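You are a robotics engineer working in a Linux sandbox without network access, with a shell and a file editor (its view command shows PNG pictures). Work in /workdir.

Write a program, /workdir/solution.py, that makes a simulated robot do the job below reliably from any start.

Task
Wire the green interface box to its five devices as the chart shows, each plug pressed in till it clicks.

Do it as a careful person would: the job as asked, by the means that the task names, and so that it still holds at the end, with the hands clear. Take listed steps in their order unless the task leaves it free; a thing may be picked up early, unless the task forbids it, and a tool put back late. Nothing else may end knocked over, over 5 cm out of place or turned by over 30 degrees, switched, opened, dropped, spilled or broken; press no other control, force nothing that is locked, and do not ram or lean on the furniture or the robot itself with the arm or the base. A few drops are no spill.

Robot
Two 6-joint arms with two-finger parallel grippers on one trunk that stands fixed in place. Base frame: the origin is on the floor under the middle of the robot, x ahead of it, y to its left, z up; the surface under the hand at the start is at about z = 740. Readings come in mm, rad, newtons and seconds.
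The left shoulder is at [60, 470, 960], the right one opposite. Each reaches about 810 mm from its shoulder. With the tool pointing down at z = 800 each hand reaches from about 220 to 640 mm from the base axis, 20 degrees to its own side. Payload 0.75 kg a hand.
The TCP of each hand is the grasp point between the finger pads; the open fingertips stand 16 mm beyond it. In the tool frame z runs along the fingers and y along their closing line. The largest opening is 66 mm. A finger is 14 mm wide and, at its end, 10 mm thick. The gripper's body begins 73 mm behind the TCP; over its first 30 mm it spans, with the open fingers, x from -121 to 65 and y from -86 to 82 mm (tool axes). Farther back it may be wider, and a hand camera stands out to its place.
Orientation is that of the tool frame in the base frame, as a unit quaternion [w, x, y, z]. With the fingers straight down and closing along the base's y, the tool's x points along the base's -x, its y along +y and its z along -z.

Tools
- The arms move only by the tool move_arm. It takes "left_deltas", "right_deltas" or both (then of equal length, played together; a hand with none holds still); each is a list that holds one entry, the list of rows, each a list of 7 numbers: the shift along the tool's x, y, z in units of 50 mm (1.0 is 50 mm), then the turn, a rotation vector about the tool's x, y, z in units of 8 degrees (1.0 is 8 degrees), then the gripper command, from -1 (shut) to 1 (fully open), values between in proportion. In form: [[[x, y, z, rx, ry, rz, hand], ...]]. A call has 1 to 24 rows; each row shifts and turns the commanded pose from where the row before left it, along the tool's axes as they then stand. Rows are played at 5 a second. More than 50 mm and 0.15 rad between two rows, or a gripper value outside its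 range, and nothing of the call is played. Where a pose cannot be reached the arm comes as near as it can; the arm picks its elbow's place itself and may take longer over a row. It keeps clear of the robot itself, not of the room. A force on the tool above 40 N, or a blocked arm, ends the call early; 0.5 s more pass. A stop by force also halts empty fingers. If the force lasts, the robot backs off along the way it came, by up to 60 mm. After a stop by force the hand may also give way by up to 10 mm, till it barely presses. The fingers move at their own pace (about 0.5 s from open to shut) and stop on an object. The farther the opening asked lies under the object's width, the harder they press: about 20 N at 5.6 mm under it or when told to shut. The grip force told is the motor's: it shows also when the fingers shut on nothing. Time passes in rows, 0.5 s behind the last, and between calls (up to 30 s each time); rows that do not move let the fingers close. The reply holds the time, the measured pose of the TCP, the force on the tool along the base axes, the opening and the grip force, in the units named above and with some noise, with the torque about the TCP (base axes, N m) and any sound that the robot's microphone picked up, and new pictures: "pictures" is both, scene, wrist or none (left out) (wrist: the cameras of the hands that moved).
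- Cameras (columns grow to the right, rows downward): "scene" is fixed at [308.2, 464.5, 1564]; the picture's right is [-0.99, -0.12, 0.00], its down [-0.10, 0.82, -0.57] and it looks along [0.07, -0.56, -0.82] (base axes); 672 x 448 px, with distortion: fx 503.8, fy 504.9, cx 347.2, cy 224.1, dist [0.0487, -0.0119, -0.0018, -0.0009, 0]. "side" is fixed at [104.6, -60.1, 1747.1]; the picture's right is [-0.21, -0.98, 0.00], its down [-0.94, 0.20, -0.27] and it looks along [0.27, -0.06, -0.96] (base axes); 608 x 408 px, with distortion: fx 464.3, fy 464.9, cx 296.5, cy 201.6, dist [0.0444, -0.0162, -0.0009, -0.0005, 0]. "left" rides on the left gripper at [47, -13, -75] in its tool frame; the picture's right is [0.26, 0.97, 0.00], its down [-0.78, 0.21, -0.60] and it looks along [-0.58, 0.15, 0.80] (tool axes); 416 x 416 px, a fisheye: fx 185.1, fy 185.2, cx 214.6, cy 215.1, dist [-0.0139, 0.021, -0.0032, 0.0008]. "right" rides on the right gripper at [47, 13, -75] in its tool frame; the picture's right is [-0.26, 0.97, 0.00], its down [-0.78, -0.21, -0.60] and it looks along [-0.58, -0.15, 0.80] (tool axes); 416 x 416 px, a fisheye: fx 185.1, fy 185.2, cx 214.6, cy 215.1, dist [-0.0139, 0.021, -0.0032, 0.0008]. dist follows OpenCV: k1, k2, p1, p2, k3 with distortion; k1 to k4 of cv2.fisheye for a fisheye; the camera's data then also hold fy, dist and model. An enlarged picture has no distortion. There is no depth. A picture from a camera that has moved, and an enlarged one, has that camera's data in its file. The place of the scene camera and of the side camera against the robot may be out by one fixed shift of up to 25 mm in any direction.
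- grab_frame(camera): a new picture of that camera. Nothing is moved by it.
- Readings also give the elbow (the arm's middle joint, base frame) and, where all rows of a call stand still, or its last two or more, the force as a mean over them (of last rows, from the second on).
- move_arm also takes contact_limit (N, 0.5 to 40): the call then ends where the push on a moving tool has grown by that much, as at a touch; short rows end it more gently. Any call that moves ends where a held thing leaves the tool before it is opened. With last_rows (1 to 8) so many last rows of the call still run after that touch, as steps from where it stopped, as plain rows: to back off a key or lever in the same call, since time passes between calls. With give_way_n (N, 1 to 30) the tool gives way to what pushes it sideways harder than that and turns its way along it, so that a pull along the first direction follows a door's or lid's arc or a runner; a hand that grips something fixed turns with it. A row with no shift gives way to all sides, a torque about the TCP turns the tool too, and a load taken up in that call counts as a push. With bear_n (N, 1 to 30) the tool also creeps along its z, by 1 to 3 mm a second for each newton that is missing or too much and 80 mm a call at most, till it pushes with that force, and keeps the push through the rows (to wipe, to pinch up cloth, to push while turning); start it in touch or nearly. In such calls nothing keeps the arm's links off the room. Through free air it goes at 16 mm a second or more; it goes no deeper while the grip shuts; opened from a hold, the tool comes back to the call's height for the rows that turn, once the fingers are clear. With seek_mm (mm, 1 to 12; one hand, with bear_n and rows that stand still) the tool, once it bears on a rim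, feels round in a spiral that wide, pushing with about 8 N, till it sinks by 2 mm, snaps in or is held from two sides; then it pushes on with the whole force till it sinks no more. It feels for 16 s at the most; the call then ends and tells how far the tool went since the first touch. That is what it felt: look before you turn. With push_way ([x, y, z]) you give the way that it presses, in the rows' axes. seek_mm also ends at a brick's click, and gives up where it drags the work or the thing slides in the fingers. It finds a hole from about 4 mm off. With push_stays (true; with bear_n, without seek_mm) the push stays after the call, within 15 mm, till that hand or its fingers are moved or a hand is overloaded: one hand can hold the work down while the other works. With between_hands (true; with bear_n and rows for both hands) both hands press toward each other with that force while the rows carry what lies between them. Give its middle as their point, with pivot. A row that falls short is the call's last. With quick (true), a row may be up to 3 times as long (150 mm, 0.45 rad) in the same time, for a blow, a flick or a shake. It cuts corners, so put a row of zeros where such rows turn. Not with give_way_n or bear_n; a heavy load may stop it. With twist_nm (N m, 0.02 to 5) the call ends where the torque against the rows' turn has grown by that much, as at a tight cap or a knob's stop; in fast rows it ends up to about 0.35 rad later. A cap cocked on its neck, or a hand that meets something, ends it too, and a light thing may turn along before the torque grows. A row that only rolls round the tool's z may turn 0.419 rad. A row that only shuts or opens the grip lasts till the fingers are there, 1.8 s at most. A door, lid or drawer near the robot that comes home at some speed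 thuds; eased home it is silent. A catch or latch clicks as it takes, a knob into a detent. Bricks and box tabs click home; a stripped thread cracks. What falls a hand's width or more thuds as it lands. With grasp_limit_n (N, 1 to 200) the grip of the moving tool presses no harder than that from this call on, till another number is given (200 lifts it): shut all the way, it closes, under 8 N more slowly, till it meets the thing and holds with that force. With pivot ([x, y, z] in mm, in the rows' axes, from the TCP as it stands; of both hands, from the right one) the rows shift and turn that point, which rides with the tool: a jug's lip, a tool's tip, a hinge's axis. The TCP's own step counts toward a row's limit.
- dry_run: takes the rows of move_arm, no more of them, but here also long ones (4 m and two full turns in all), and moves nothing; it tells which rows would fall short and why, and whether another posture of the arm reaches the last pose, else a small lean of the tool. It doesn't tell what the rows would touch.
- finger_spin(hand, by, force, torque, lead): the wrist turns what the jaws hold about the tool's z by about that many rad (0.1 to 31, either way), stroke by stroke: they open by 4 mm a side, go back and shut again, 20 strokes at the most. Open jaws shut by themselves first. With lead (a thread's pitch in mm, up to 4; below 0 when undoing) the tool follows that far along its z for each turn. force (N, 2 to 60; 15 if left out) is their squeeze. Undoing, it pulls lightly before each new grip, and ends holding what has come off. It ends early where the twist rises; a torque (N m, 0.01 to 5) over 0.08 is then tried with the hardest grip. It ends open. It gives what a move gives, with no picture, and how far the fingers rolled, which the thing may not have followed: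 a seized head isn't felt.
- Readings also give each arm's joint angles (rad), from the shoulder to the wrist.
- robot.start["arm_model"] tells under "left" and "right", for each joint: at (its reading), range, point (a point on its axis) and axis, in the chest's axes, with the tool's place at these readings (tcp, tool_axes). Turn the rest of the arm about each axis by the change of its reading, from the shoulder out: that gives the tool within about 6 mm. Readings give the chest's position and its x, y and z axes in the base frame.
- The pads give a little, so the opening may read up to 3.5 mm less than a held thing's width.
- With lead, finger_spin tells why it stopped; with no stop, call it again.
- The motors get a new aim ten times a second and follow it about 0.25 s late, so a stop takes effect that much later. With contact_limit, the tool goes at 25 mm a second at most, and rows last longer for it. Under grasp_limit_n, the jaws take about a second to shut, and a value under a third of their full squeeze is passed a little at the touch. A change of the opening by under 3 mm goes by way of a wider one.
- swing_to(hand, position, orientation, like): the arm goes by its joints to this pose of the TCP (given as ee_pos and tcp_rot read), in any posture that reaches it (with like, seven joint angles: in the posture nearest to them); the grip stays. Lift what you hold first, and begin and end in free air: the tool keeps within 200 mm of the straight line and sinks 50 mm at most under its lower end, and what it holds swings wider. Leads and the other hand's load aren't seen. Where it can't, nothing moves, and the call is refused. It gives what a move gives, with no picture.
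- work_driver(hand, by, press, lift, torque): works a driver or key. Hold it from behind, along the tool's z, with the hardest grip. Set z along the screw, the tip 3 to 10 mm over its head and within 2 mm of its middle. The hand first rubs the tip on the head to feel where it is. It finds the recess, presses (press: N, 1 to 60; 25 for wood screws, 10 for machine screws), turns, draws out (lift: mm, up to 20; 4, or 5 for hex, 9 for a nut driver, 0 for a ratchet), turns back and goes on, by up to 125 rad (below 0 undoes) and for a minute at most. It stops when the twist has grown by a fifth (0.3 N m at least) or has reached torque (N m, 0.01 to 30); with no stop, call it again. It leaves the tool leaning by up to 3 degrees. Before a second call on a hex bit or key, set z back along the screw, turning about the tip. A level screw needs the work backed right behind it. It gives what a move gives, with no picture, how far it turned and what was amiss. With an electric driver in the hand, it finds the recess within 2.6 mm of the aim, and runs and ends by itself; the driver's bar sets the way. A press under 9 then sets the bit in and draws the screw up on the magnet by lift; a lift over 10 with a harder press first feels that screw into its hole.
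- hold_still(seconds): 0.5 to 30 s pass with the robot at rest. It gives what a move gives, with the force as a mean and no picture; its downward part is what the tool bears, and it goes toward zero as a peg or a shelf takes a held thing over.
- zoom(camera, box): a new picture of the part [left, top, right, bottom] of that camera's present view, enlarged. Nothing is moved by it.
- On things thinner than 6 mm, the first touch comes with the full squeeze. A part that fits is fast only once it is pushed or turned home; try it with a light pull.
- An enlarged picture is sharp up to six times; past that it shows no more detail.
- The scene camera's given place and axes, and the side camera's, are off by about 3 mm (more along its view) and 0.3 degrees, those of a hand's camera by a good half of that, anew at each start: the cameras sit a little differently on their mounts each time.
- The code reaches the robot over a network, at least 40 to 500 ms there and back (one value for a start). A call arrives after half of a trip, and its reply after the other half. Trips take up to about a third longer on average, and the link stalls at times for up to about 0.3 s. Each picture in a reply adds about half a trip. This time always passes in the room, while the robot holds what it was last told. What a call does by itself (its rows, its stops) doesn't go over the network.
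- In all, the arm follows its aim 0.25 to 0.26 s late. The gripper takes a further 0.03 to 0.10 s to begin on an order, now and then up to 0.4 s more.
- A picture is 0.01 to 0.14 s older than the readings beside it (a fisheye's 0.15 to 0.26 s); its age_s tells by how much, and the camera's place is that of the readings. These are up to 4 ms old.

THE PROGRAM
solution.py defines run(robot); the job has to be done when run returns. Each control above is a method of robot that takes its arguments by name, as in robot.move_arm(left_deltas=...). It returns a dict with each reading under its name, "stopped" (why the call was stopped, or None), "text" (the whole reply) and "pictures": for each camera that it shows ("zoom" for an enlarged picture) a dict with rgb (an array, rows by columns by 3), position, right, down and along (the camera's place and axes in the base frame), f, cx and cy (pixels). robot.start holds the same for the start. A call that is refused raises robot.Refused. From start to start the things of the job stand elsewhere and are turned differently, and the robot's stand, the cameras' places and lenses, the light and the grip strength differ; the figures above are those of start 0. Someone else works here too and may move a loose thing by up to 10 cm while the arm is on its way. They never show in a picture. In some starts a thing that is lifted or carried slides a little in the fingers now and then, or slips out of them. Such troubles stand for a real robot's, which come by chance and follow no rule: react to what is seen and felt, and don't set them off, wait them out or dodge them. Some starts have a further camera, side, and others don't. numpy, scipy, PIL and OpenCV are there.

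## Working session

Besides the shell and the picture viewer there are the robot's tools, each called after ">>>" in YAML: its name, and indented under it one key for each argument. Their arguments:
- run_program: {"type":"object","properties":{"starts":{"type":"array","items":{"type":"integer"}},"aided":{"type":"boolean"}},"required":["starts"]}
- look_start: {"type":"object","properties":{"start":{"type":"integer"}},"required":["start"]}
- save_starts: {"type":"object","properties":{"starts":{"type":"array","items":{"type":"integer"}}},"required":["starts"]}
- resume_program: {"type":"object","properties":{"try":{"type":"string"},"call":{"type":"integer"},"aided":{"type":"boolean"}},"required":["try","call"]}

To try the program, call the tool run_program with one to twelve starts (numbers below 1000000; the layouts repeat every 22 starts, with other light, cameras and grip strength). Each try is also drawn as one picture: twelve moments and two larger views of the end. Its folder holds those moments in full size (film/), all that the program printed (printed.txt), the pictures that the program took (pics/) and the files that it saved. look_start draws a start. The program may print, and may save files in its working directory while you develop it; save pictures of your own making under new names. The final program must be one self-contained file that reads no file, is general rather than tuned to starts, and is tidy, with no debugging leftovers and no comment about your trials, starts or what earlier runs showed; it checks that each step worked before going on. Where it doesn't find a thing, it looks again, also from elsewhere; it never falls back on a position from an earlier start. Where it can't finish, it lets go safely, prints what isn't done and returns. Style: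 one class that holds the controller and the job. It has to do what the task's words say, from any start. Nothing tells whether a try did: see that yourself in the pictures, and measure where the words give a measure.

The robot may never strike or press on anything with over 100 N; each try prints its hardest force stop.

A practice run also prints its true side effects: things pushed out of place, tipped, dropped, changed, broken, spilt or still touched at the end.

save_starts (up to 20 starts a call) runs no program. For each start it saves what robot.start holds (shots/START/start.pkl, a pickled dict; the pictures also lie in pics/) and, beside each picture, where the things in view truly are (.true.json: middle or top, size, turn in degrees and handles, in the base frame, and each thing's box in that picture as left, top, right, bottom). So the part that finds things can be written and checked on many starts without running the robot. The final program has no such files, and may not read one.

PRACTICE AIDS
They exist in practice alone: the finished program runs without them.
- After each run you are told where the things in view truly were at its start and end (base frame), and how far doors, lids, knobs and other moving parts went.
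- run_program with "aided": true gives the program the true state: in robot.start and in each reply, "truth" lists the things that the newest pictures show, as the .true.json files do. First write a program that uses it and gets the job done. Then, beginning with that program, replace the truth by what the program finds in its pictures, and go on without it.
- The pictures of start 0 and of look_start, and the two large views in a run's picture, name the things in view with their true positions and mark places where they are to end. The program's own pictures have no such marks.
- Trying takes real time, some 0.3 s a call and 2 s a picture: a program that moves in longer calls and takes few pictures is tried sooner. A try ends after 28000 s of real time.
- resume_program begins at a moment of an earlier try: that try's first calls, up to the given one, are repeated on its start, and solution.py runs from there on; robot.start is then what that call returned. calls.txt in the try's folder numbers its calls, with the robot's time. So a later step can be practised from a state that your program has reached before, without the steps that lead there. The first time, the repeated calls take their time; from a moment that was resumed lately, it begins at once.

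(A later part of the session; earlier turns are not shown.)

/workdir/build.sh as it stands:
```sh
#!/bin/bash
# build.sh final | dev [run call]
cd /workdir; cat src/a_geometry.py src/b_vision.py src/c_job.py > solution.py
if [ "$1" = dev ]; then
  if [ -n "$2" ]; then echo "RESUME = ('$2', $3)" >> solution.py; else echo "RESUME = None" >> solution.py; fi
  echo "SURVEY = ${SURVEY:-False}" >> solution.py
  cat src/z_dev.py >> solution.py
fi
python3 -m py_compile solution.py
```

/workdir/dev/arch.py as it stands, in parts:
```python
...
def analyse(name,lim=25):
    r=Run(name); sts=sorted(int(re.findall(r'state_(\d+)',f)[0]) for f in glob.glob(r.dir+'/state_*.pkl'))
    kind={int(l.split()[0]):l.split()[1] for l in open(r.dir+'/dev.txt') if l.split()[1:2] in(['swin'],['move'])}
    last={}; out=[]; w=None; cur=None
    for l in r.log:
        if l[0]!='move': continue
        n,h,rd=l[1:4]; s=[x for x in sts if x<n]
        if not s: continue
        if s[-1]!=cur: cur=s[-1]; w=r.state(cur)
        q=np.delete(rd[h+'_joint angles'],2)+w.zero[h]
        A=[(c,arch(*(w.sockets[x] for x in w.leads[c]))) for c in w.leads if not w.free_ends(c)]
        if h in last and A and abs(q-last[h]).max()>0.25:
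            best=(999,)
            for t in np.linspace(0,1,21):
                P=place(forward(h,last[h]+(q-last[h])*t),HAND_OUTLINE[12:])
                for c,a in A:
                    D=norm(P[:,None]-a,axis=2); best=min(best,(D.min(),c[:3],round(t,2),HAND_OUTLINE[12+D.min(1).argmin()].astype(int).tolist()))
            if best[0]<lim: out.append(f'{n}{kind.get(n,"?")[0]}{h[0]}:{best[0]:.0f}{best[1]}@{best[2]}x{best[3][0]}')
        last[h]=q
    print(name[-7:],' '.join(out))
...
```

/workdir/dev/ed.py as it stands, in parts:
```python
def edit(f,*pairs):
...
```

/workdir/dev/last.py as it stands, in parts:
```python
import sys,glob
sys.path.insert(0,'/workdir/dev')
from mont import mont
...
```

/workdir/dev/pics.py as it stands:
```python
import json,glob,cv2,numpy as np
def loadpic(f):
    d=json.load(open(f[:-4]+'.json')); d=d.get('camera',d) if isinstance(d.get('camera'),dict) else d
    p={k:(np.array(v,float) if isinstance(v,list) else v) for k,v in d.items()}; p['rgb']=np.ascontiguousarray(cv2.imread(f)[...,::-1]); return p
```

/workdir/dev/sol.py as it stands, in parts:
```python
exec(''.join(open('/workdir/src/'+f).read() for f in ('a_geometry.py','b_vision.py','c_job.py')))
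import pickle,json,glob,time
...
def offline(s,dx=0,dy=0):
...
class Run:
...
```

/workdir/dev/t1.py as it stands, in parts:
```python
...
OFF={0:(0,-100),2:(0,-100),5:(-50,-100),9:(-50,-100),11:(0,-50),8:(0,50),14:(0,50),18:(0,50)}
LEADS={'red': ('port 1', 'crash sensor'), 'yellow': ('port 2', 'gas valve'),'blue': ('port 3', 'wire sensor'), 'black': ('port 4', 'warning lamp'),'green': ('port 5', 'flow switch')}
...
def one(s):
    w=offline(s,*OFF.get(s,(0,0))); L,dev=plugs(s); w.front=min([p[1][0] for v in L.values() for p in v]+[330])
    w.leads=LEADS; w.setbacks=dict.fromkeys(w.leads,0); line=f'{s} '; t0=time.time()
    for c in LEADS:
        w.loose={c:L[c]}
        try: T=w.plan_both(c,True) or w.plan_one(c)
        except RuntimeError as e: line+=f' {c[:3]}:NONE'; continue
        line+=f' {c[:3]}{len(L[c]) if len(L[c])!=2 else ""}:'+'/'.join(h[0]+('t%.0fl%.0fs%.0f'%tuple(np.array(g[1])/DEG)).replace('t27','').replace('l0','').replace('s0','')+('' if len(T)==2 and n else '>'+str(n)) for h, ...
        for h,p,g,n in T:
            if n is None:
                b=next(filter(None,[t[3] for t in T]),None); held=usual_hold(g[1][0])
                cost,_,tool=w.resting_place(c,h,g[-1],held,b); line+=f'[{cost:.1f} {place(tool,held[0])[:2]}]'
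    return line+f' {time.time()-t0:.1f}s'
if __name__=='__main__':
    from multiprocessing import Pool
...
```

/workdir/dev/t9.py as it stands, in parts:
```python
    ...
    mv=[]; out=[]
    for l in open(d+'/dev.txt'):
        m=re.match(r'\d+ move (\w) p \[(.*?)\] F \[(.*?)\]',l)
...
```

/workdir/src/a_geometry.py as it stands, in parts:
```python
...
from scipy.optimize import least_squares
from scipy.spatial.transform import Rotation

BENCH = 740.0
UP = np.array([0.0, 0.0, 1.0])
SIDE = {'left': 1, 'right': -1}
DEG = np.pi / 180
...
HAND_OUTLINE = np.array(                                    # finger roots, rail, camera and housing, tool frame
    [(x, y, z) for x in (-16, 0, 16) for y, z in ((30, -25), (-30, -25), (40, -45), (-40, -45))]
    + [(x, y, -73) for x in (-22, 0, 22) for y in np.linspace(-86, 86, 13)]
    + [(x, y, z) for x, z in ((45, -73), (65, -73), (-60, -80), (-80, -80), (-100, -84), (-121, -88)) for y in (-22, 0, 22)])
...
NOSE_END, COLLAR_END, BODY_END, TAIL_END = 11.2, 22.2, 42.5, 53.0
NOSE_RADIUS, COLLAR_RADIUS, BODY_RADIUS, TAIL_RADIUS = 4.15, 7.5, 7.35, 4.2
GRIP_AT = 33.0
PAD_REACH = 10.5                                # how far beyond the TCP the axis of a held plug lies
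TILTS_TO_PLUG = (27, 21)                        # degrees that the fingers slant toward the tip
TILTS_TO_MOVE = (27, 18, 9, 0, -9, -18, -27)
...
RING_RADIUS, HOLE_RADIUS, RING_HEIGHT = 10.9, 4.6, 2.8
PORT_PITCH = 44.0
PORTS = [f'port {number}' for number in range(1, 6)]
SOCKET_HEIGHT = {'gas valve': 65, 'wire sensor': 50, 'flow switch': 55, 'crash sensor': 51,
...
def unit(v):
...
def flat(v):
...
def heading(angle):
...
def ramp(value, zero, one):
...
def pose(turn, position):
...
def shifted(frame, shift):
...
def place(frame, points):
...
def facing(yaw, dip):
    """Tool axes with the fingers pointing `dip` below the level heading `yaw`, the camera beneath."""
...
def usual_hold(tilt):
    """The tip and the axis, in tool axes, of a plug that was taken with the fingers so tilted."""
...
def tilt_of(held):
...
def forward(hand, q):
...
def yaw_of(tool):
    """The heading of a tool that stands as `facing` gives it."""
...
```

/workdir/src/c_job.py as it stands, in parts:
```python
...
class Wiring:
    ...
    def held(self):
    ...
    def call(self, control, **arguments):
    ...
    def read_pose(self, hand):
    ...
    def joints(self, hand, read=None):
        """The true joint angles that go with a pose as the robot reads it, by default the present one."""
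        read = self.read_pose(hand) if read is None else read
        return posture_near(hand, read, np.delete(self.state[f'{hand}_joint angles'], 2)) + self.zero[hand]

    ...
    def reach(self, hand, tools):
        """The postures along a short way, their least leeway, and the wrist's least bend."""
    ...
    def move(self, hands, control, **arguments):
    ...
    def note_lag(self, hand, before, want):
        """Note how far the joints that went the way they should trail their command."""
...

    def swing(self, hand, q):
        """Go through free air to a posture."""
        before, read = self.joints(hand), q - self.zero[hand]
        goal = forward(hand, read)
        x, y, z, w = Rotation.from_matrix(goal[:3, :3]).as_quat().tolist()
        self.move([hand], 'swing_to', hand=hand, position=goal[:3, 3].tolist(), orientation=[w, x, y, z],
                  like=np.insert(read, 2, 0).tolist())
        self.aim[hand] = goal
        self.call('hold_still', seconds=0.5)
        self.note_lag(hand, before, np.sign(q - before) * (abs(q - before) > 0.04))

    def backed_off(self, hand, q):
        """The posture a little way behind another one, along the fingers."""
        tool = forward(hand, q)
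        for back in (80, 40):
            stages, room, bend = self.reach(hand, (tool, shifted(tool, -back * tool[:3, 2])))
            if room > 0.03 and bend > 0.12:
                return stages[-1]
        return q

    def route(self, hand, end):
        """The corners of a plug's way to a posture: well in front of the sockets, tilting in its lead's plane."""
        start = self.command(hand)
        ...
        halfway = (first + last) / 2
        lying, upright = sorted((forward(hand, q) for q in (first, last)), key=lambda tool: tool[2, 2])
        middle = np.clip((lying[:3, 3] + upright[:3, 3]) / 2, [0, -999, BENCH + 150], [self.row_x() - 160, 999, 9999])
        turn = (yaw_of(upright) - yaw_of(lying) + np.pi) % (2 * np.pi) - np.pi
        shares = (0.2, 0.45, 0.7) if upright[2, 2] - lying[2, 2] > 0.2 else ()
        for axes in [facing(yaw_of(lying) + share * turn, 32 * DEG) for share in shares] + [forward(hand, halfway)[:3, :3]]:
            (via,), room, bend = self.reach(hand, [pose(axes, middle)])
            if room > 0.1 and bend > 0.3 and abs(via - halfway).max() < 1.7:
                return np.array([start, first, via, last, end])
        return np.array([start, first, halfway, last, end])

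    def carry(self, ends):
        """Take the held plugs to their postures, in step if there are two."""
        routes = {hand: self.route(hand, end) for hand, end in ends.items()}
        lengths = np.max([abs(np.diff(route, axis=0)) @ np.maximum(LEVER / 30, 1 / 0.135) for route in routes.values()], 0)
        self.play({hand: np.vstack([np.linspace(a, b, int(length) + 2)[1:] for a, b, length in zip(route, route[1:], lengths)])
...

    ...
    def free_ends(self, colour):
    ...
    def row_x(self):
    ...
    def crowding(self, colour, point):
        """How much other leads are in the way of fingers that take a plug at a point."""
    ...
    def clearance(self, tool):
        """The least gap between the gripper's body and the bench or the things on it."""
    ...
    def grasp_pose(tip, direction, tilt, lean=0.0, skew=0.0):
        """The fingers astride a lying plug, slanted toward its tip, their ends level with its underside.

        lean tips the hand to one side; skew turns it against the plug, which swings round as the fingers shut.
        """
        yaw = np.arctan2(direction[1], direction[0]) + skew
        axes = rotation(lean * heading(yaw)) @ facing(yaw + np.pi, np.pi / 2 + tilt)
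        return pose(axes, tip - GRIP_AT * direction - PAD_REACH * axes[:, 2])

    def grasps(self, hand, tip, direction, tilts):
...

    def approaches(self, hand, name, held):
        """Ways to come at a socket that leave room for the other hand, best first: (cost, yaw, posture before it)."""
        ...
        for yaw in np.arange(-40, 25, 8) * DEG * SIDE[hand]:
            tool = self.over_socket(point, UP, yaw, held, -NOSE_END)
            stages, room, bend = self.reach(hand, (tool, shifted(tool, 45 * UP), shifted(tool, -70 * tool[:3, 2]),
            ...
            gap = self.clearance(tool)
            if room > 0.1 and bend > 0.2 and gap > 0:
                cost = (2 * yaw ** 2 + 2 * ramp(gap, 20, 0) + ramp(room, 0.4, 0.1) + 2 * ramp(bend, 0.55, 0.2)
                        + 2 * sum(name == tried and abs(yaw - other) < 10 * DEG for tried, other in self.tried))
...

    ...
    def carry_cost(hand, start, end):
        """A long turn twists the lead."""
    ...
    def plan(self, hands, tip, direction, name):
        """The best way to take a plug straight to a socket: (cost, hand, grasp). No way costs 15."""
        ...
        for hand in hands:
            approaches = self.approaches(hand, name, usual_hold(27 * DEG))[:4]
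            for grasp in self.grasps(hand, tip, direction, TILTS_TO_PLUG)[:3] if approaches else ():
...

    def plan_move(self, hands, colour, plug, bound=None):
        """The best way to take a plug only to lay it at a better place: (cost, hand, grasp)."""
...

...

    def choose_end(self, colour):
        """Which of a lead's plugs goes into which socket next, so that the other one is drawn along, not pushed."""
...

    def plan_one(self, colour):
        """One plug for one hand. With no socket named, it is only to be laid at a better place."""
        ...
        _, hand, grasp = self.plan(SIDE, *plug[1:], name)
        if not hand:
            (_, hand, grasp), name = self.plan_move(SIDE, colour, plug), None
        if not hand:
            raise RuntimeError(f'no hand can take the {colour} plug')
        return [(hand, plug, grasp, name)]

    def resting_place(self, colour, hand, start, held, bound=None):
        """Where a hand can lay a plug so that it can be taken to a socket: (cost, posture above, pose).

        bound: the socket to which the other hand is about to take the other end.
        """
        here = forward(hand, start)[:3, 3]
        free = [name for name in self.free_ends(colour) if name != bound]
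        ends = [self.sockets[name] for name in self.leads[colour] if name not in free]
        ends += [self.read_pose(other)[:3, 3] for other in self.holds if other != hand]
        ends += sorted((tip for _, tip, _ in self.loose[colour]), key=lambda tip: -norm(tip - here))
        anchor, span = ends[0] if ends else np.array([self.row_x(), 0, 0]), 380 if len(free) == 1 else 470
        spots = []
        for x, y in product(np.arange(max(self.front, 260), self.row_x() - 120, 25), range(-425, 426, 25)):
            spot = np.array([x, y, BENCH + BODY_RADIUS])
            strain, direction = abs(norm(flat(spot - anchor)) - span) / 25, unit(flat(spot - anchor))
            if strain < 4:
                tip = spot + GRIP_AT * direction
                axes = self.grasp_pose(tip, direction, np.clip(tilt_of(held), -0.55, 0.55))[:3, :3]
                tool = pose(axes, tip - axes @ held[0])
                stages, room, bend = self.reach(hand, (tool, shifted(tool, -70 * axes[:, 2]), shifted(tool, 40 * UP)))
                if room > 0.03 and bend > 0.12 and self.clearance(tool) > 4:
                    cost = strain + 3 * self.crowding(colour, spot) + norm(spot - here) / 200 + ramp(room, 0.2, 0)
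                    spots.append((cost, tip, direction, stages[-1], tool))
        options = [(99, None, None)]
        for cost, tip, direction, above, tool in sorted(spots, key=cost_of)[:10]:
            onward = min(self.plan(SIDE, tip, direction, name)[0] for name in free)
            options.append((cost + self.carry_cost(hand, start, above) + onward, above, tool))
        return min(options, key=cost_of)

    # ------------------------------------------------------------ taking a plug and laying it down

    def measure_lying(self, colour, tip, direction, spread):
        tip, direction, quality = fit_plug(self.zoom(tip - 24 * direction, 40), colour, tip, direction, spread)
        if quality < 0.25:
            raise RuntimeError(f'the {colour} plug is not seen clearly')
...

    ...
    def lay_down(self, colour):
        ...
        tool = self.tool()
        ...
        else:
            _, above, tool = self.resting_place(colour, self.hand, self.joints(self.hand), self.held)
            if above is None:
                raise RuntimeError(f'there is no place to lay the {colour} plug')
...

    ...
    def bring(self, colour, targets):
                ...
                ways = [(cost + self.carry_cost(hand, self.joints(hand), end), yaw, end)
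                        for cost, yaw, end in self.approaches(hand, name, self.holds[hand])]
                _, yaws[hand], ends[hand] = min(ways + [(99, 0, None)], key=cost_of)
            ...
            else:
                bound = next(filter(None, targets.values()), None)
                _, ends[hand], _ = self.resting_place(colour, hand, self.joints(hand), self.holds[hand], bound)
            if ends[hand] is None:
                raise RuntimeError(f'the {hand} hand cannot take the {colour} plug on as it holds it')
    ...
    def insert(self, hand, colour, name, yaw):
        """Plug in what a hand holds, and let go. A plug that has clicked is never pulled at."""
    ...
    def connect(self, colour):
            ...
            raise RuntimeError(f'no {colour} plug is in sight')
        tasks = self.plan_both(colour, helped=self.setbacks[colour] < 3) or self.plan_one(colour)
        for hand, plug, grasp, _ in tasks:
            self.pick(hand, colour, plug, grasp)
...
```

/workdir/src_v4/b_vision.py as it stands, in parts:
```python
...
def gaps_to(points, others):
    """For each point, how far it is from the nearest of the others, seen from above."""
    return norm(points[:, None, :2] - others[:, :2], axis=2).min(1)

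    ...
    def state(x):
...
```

```bash
cd /workdir; rm -rf src_v5; cp -r src src_v5; cd dev; cat > /tmp/e4.py <<'EOF'
import sys; sys.path.append('/workdir/dev')
from ed import edit
edit('a_geometry.py', "from scipy.spatial.transform", "from scipy.spatial.distance import cdist\nfrom scipy.spatial.transform",
"PORT_PITCH = 44.0\n", "LEAD_SPAN = 550.0                               # from one plug's tip to where the other is gripped, laid out\n"
"ARCH_SPAN, ARCH_HEIGHT = 380.0, 145.0           # the same with one end plugged in; the rise with both\nPORT_PITCH = 44.0\n")
edit('b_vision.py', "return norm(points[:, None, :2] - others[:, :2], axis=2).min(1)", "return cdist(points[:, :2], others[:, :2]).min(1)")
edit('c_job.py',
("    def swing(self, hand, q):", "    def backed_off"),
'''    def snag(self, hand, corners):
        """The risk, from 0 to 2, that a way through some postures catches on the arch of a finished lead."""
        turns, arches = np.linspace(0, np.pi, 30)[:, None], [np.zeros((1, 3))]
        for colour, names in self.leads.items():
            if not self.free_ends(colour):
                a, b = (self.sockets[name] + (TAIL_END - NOSE_END) * UP for name in names)
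                arches.append(a + (b - a) * (1 - np.cos(turns)) / 2 + ARCH_HEIGHT * np.sin(turns) * UP)
        gaps = np.array([cdist(place(forward(hand, q), HAND_OUTLINE), np.vstack(arches)).min()
                         for a, b in zip(corners, corners[1:]) for q in np.linspace(a, b, 15)])
        return ramp(gaps, 55, 0).max() + ramp(gaps, 55, 0).mean()

    def swing(self, hand, end):
        """Go through free air to a posture, by a detour if the direct way runs close to a finished lead."""
        start = self.joints(hand)
        ways = [(self.snag(hand, [start, end]), [end])]
        for share, shift in product((1, 0.6, 0), ([-50, 0, 30], [-100, 0, 60], [0, 0, 100], [-70, 0, 130])):
            via = start + share * (end - start)
            (_, via), room, bend = self.reach(hand, (forward(hand, via), shifted(forward(hand, via), shift)))
            if ways[0][0] > 0.15 and room > 0.03 and bend > 0.12:
                ways.append((0.1 + norm(shift) / 1500 + self.snag(hand, [start, via, end]), [via, end]))
        for q in min(ways, key=cost_of)[1]:
            before, read = self.joints(hand), q - self.zero[hand]
            goal = forward(hand, read)
            x, y, z, w = Rotation.from_matrix(goal[:3, :3]).as_quat().tolist()
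            self.move([hand], 'swing_to', hand=hand, position=goal[:3, 3].tolist(), orientation=[w, x, y, z],
                      like=np.insert(read, 2, 0).tolist())
            self.aim[hand] = goal
            self.call('hold_still', seconds=0.5)
            self.note_lag(hand, before, np.sign(q - before) * (abs(q - before) > 0.04))

''',
("        middle = np.clip((lying", "    def carry(self"),
'''        turn = (yaw_of(upright) - yaw_of(lying) + np.pi) % (2 * np.pi) - np.pi
        shares = (0.2, 0.45, 0.7) if upright[2, 2] - lying[2, 2] > 0.2 else ()
        turns = [facing(yaw_of(lying) + share * turn, 32 * DEG) for share in shares] + [forward(hand, halfway)[:3, :3]]
        x, y, z = (lying + upright)[:3, 3] / 2
        ways = [(9, halfway)]
        for (rank, axes), back in product(enumerate(turns), (160, 200, 240)):
            (via,), room, bend = self.reach(hand, [pose(axes, [min(x, self.row_x() - back), y, max(z, BENCH + 150)])])
            if room > 0.1 and bend > 0.3 and abs(via - halfway).max() < 1.7:
                ways.append((0.4 * rank + back / 400 + self.snag(hand, [first, via, last]), via))
        return np.array([start, first, min(ways, key=cost_of)[1], last, end])

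''',
"""        return pose(axes, tip - GRIP_AT * direction - PAD_REACH * axes[:, 2])
""", """        return pose(axes, tip - (GRIP_AT - 9 * skew ** 2) * direction - PAD_REACH * axes[:, 2])
""",
"""        lean tips the hand to one side; skew turns it against the plug, which swings round as the fingers shut.
""", """        lean tips the hand to one side; skew turns it against the plug, which swings round and slides
        forward a little as the fingers shut.
""",
("    def approaches(self", "            tool = self.over_socket"),
'''    def approaches(self, hand, name, held, margin):
        """Ways to come at a socket that leave room for the other hand, best first: (cost, yaw, posture before it).

        margin: 1 while the hold is only expected, 0 once it is measured.
        """
        out, point = [], self.sockets[name]
        for yaw in np.arange(-40, 25, 8 if margin else 4) * DEG * SIDE[hand]:
''',
"if room > 0.1 and bend > 0.2 and gap > 0:", "if room > 0.04 + 0.06 * margin and bend > 0.15 + 0.05 * margin and gap > 4 * margin - 4:",
"cost = (2 * yaw ** 2 + 2 * ramp(gap, 20, 0) + ramp(room, 0.4, 0.1) + 2 * ramp(bend, 0.55, 0.2)",
"cost = (2 * yaw ** 2 + 2.4 * ramp(gap, 20, -4) + 1.2 * ramp(room, 0.4, 0.04) + 2 * ramp(bend, 0.55, 0.2)",
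"usual_hold(27 * DEG))[:4]", "usual_hold(27 * DEG), margin=1)[:4]",
"self.approaches(hand, name, self.holds[hand])]", "self.approaches(hand, name, self.holds[hand], margin=0)]",
("    def plan_move(self", "    def choose_end"),
'''    def plan_move(self, hands, plug, spots):
        """The best way to take a plug only to lay it at one of some spots: (cost, hand, grasp)."""
        options = [(99, None, None)]
        for hand, tilt in product(hands, TILTS_TO_MOVE):
            for grasp in self.grasps(hand, *plug[1:], [tilt])[:1]:
                onward = self.resting_place(hand, grasp[-1], usual_hold(tilt * DEG), spots)[0]
                options.append((grasp[0] + onward, hand, grasp))
        return min(options, key=cost_of)

    def plan_both(self, colour, helped=False):
        """A plug for each hand, the harder one first, if that can be done: [(hand, plug, grasp, socket name)].

        helped: a hand that cannot reach its socket is to keep its end from straying while the other one plugs in.
        """
        plugs = sorted(self.loose[colour], key=lambda plug: -plug[1][1])
        names = sorted(self.free_ends(colour), key=lambda name: -self.sockets[name][1])
        tasks, extents = [], []
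        for hand, plug, name, other in zip(SIDE, plugs, names, names[::-1]):
            grasp = self.plan([hand], *plug[1:], name)[2]
            if helped and not grasp and len(plugs) == 2:
                grasp, name = self.plan_move([hand], plug, self.resting_spots(colour, hand, other))[2], None
            if grasp:
                tasks.append((hand, plug, grasp, name))
                extents.append(place(self.grasp_pose(*plug[1:], *grasp[1]), HAND_OUTLINE)[:, 1])
        if len(tasks) < 2 or not any(name for *_, name in tasks) or extents[0].min() - extents[1].max() < 50:
            return []
        return sorted(tasks, key=lambda task: -task[2][0])

    def plan_stretch(self, colour):
        """A move of one end that lays a lead out so that each hand can take its plug."""
        options = [(25, None)]
        for plug, other in permutations(self.loose[colour], 2):
            cost, hand, grasp = self.plan_move(SIDE, plug, self.stretching_spots(colour, other))
            options.append((cost, (hand, plug, grasp, None)))
        return [task for _, task in [min(options, key=cost_of)] if task]

''',
("        if not hand:\n            (_, hand, grasp), name", "    # ------------------------------------------------------------ taking a plug"),
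'''        if not hand:
            (_, hand, grasp), name = self.plan_move(SIDE, plug, self.resting_spots(colour, None)), None
        if not hand:
            raise RuntimeError(f'no hand can take the {colour} plug')
        return [(hand, plug, grasp, name)]

    def spots_round(self, colour, anchor, near, far):
        """Places on the bench between two distances from a point: (cost, distance, tip, direction) of a plug there."""
        for x, y in product(np.arange(max(self.front, 260), self.row_x() - 120, 30), range(-450, 451, 30)):
            spot = np.array([x, y, BENCH + BODY_RADIUS])
            away = flat(spot - anchor)
            if near < norm(away) < far:
                yield 3 * self.crowding(colour, spot), norm(away), spot + GRIP_AT * unit(away), unit(away)

    def stretching_spots(self, colour, other):
        """Places for a plug, by how easy both ends are to take once the other is drawn along: (cost, tip, direction)."""
        def ease(hand, tip, direction):
            grasps = self.grasps(hand, tip, direction, TILTS_TO_PLUG)
            return (grasps[0][0] if grasps else 25) + 2 * (1 - direction[1] * SIDE[hand])

        spots, (_, other_tip, other_direction) = [], other
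        for cost, distance, tip, direction in self.spots_round(colour, other_tip, LEAD_SPAN - 60, LEAD_SPAN + 130):
            drawn = max(distance - LEAD_SPAN, 0)
            ends = (tip, direction), (other_tip + drawn * direction, unit(other_direction - drawn / 40 * direction))
            cost += abs(distance - LEAD_SPAN) / 50
            spots.append((cost + sum(map(ease, SIDE, *zip(*sorted(ends, key=lambda end: -end[0][1])))), tip, direction))
        return spots

    def resting_spots(self, colour, hand, bound=None):
        """Places for a hand's plug, by how well the work goes on from there: (cost, tip, direction).

        bound: the socket to which the other hand is about to take the other end.
        """
        free = [name for name in self.free_ends(colour) if name != bound]
        anchors = [self.sockets[name] for name in self.leads[colour] if name not in free]
        anchors += [self.read_pose(other)[:3, 3] for other in self.holds if other != hand]
        if not anchors and hand and self.loose[colour]:
            return self.stretching_spots(colour, self.loose[colour][0])
        anchor = anchors[0] if anchors else self.sockets[free[0]]
        return [(cost + abs(distance - ARCH_SPAN) / 25 + min(self.plan(SIDE, tip, direction, name)[0] for name in free),
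                 tip, direction)
                for cost, distance, tip, direction in self.spots_round(colour, anchor, ARCH_SPAN - 70, ARCH_SPAN + 70)]

    def resting_place(self, hand, start, held, spots):
        """The best of some spots for a hand to lay its plug at: (cost, posture above it, pose)."""
        options = [(99, None, None)]
        for cost, tip, direction in spots:
            axes = self.grasp_pose(tip, direction, np.clip(tilt_of(held), -0.55, 0.55))[:3, :3]
            tool = pose(axes, tip - axes @ held[0])
            stages, room, bend = self.reach(hand, (tool, shifted(tool, -70 * axes[:, 2]), shifted(tool, 40 * UP)))
            if room > 0.03 and bend > 0.12 and self.clearance(tool) > 4:
                cost += norm(tip - forward(hand, start)[:3, 3]) / 200 + ramp(room, 0.2, 0)
                options.append((cost + self.carry_cost(hand, start, stages[-1]), stages[-1], tool))
        return min(options, key=cost_of)

''',
"""            _, above, tool = self.resting_place(colour, self.hand, self.joints(self.hand), self.held)
""", """            spots = self.resting_spots(colour, self.hand)
            _, above, tool = self.resting_place(self.hand, self.joints(self.hand), self.held, spots)
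""",
"""                bound = next(filter(None, targets.values()), None)
                _, ends[hand], _ = self.resting_place(colour, hand, self.joints(hand), self.holds[hand], bound)
""", """                spots = self.resting_spots(colour, hand, bound=next(filter(None, targets.values()), None))
                _, ends[hand], _ = self.resting_place(hand, self.joints(hand), self.holds[hand], spots)
""",
"""        tasks = self.plan_both(colour, helped=self.setbacks[colour] < 3) or self.plan_one(colour)
""", """        patient = self.setbacks[colour] < 6
        tasks = self.plan_both(colour, helped=patient) or patient and self.plan_stretch(colour) or self.plan_one(colour)
""",
)
EOF
python3 /tmp/e4.py; cat > t10.py <<'EOF'
from sol import *
from t1 import *
def show(w,c):
    t0=time.time()
    try: T=w.plan_both(c,True) or w.plan_stretch(c) or w.plan_one(c)
    except RuntimeError as e: return 'NONE'
    line='/'.join(h[0]+str(p[1][:2].round())+('t%.0fl%.0fs%.0f'%tuple(np.array(g[1])/DEG)).replace('t27','').replace('l0','').replace('s0','')+('' if len(T)==2 and n else '>'+str(n)) for h,p,g,n in T)
    for h,p,g,n in T:
        if n is None:
            b=next(filter(None,[t[3] for t in T]),None); held=usual_hold(g[1][0]); keep=w.loose[c]
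            w.loose[c]=[o for o in keep if all(o is not t[1] for t in T)]
            cost,_,tool=w.resting_place(h,g[-1],held,w.resting_spots(c,h,b)); line+=f'[{cost:.1f} {place(tool,held[0])[:2]}]'; w.loose[c]=keep
    return line+f' {time.time()-t0:.0f}s'
P=lambda x,y,a:(1,np.array([x,y,747.]),heading(a*DEG))
if __name__=='__main__':
    r=Run('025_start76'); w=r.state(528); w.phantoms=[]
    for L in ([P(409,297,158),P(411,-121,-105)],[P(470,370,80),P(400,-190,-90)],[P(400,150,90),P(350,-200,-90)],[P(490,100,80),P(440,-460,-90)],[P(400,-20,90),P(380,-590,-90)],[P(200,250,120),P(330,-300,-80)],[P(400,560,90),P(380,-10,-90)],[P(300,200,180),P(300,-200,180)]):
        w.loose={'red':L}; print([p[1][:2] for p in L],show(w,'red'))
    for s in (0,5,11):
        w=offline(s,*OFF.get(s,(0,0))); L,dev=plugs(s); w.front=min([p[1][0] for v in L.values() for p in v]+[330]); w.leads=LEADS; w.loose={'black':L['black']}; print(s,show(w,'black'))
EOF
python3 t10.py
```

```text
[array([409., 297.]), array([ 411., -121.])] l[409. 297.]t21l-8s-50/r[ 411. -121.]t21l8s17 0s
[array([470., 370.]), array([ 400., -190.])] l[470. 370.]l-8s-17/r[ 400. -190.]l8 0s
[array([400., 150.]), array([ 350., -200.])] r[ 350. -200.]>None[2.7 [ 317.3 -422.7]] 14s
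[array([490., 100.]), array([ 440., -460.])] l[490. 100.]l-8s-50/r[ 440. -460.]t21l8 0s
[array([400., -20.]), array([ 380., -590.])] l[400. -20.]t-18>None/r[ 380. -590.][5.3 [368.7 150.2]] 14s
[array([200., 250.]), array([ 330., -300.])] l[200. 250.]s34/r[ 330. -300.] 0s
[array([400., 560.]), array([380., -10.])] r[380. -10.]l8s50/l[400. 560.] 0s
[array([300., 200.]), array([ 300., -200.])] l[300. 200.]/r[ 300. -200.] 0s
0 l[333. 133.]t-27>None/r[ 290. -437.][4.5 [334.2 -90.9]] 6s
5 l[381. 273.]t-9>None/r[ 280. -285.][5.9 [306.8 -59.8]] 5s
11 l[324. 269.]t-9>None/r[ 303. -301.][4.9 [334.8 -30.7]] 9s
```

```bash
cd /workdir/dev; cat > t11.py <<'EOF'
from sol import *
import sys,re
def analyse(name):
    r=Run(name); sts=sorted(int(re.findall(r'state_(\d+)',f)[0]) for f in glob.glob(r.dir+'/state_*.pkl'))
    kind={int(l.split()[0]):l.split()[1] for l in open(r.dir+'/dev.txt') if l.split()[1:2] in(['swin'],['move'])}
    last={}; out=[]; w=None; cur=None; cnt=[0,0]
    for l in r.log:
        if l[0]!='move': continue
        n,h,rd=l[1:4]; s=[x for x in sts if x<n]
        if not s: continue
        if s[-1]!=cur: cur=s[-1]; w=r.state(cur)
        q=np.delete(rd[h+'_joint angles'],2)+w.zero[h]
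        if h in last and kind.get(n)=='swin':
            start,end,hand,self=last[h],q,h,w
            ways = [(self.snag(hand, [start, end]), [end],None)]
            for share, shift in product((1, 0.6, 0), ([-50, 0, 30], [-100, 0, 60], [0, 0, 100], [-70, 0, 130])):
                via = start + share * (end - start)
                (_, via), room, bend = self.reach(hand, (forward(hand, via), shifted(forward(hand, via), shift)))
                if ways[0][0] > 0.15 and room > 0.03 and bend > 0.12:
                    ways.append((0.1 + norm(shift) / 1500 + self.snag(hand, [start, via, end]), [via, end],(share,shift[0],shift[2])))
            b=min(ways,key=cost_of); cnt[0]+=1; cnt[1]+=len(b[1])-1
            if ways[0][0]>0.6: out.append(f'{n}{h[0]} {ways[0][0]:.1f}>{self.snag(hand,[start,*b[1]]):.1f}{b[2]}'.replace(', ',','))
        last[h]=q
    print(name[-7:],cnt,'; '.join(out))
for d in sys.argv[1:]: analyse(d.replace('_','_start'))
EOF
python3 t11.py 021_49 021_53 025_68 025_71 025_75 025_78
```

```text
start49 [114, 12] 452l 1.1>0.0(0.6,-100,60); 607r 1.3>0.0(0.6,-100,60); 630l 1.1>0.0(0.6,-100,60)
start53 [79, 6] 397r 0.7>0.0(0.6,-50,30); 546l 0.7>0.0(1,-50,30); 658l 0.7>0.0(1,-50,30)
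start68 [49, 4] 158l 1.1>0.0(1,-100,60); 579r 0.7>0.2(1,-50,30)
start71 [285, 15] 358r 1.3>0.0(0.6,-100,60); 587l 1.2>0.4(1,-100,60); 606r 0.8>0.2(1,-50,30); 688r 0.8>0.0(0,-50,30); 860l 1.0>0.0(1,-70,130)
start75 [94, 5] 304l 0.6>0.0(0,-50,30); 342l 0.9>0.0(0.6,-100,60); 707l 0.7>0.0(1,-50,30)
start78 [113, 4] 220l 0.7>0.0(1,-50,30); 320r 0.9>0.8(0,-50,30); 341l 1.1>0.0(1,-100,60)
```

```bash
cd /workdir; ./build.sh dev
```

```text
(no output)
```

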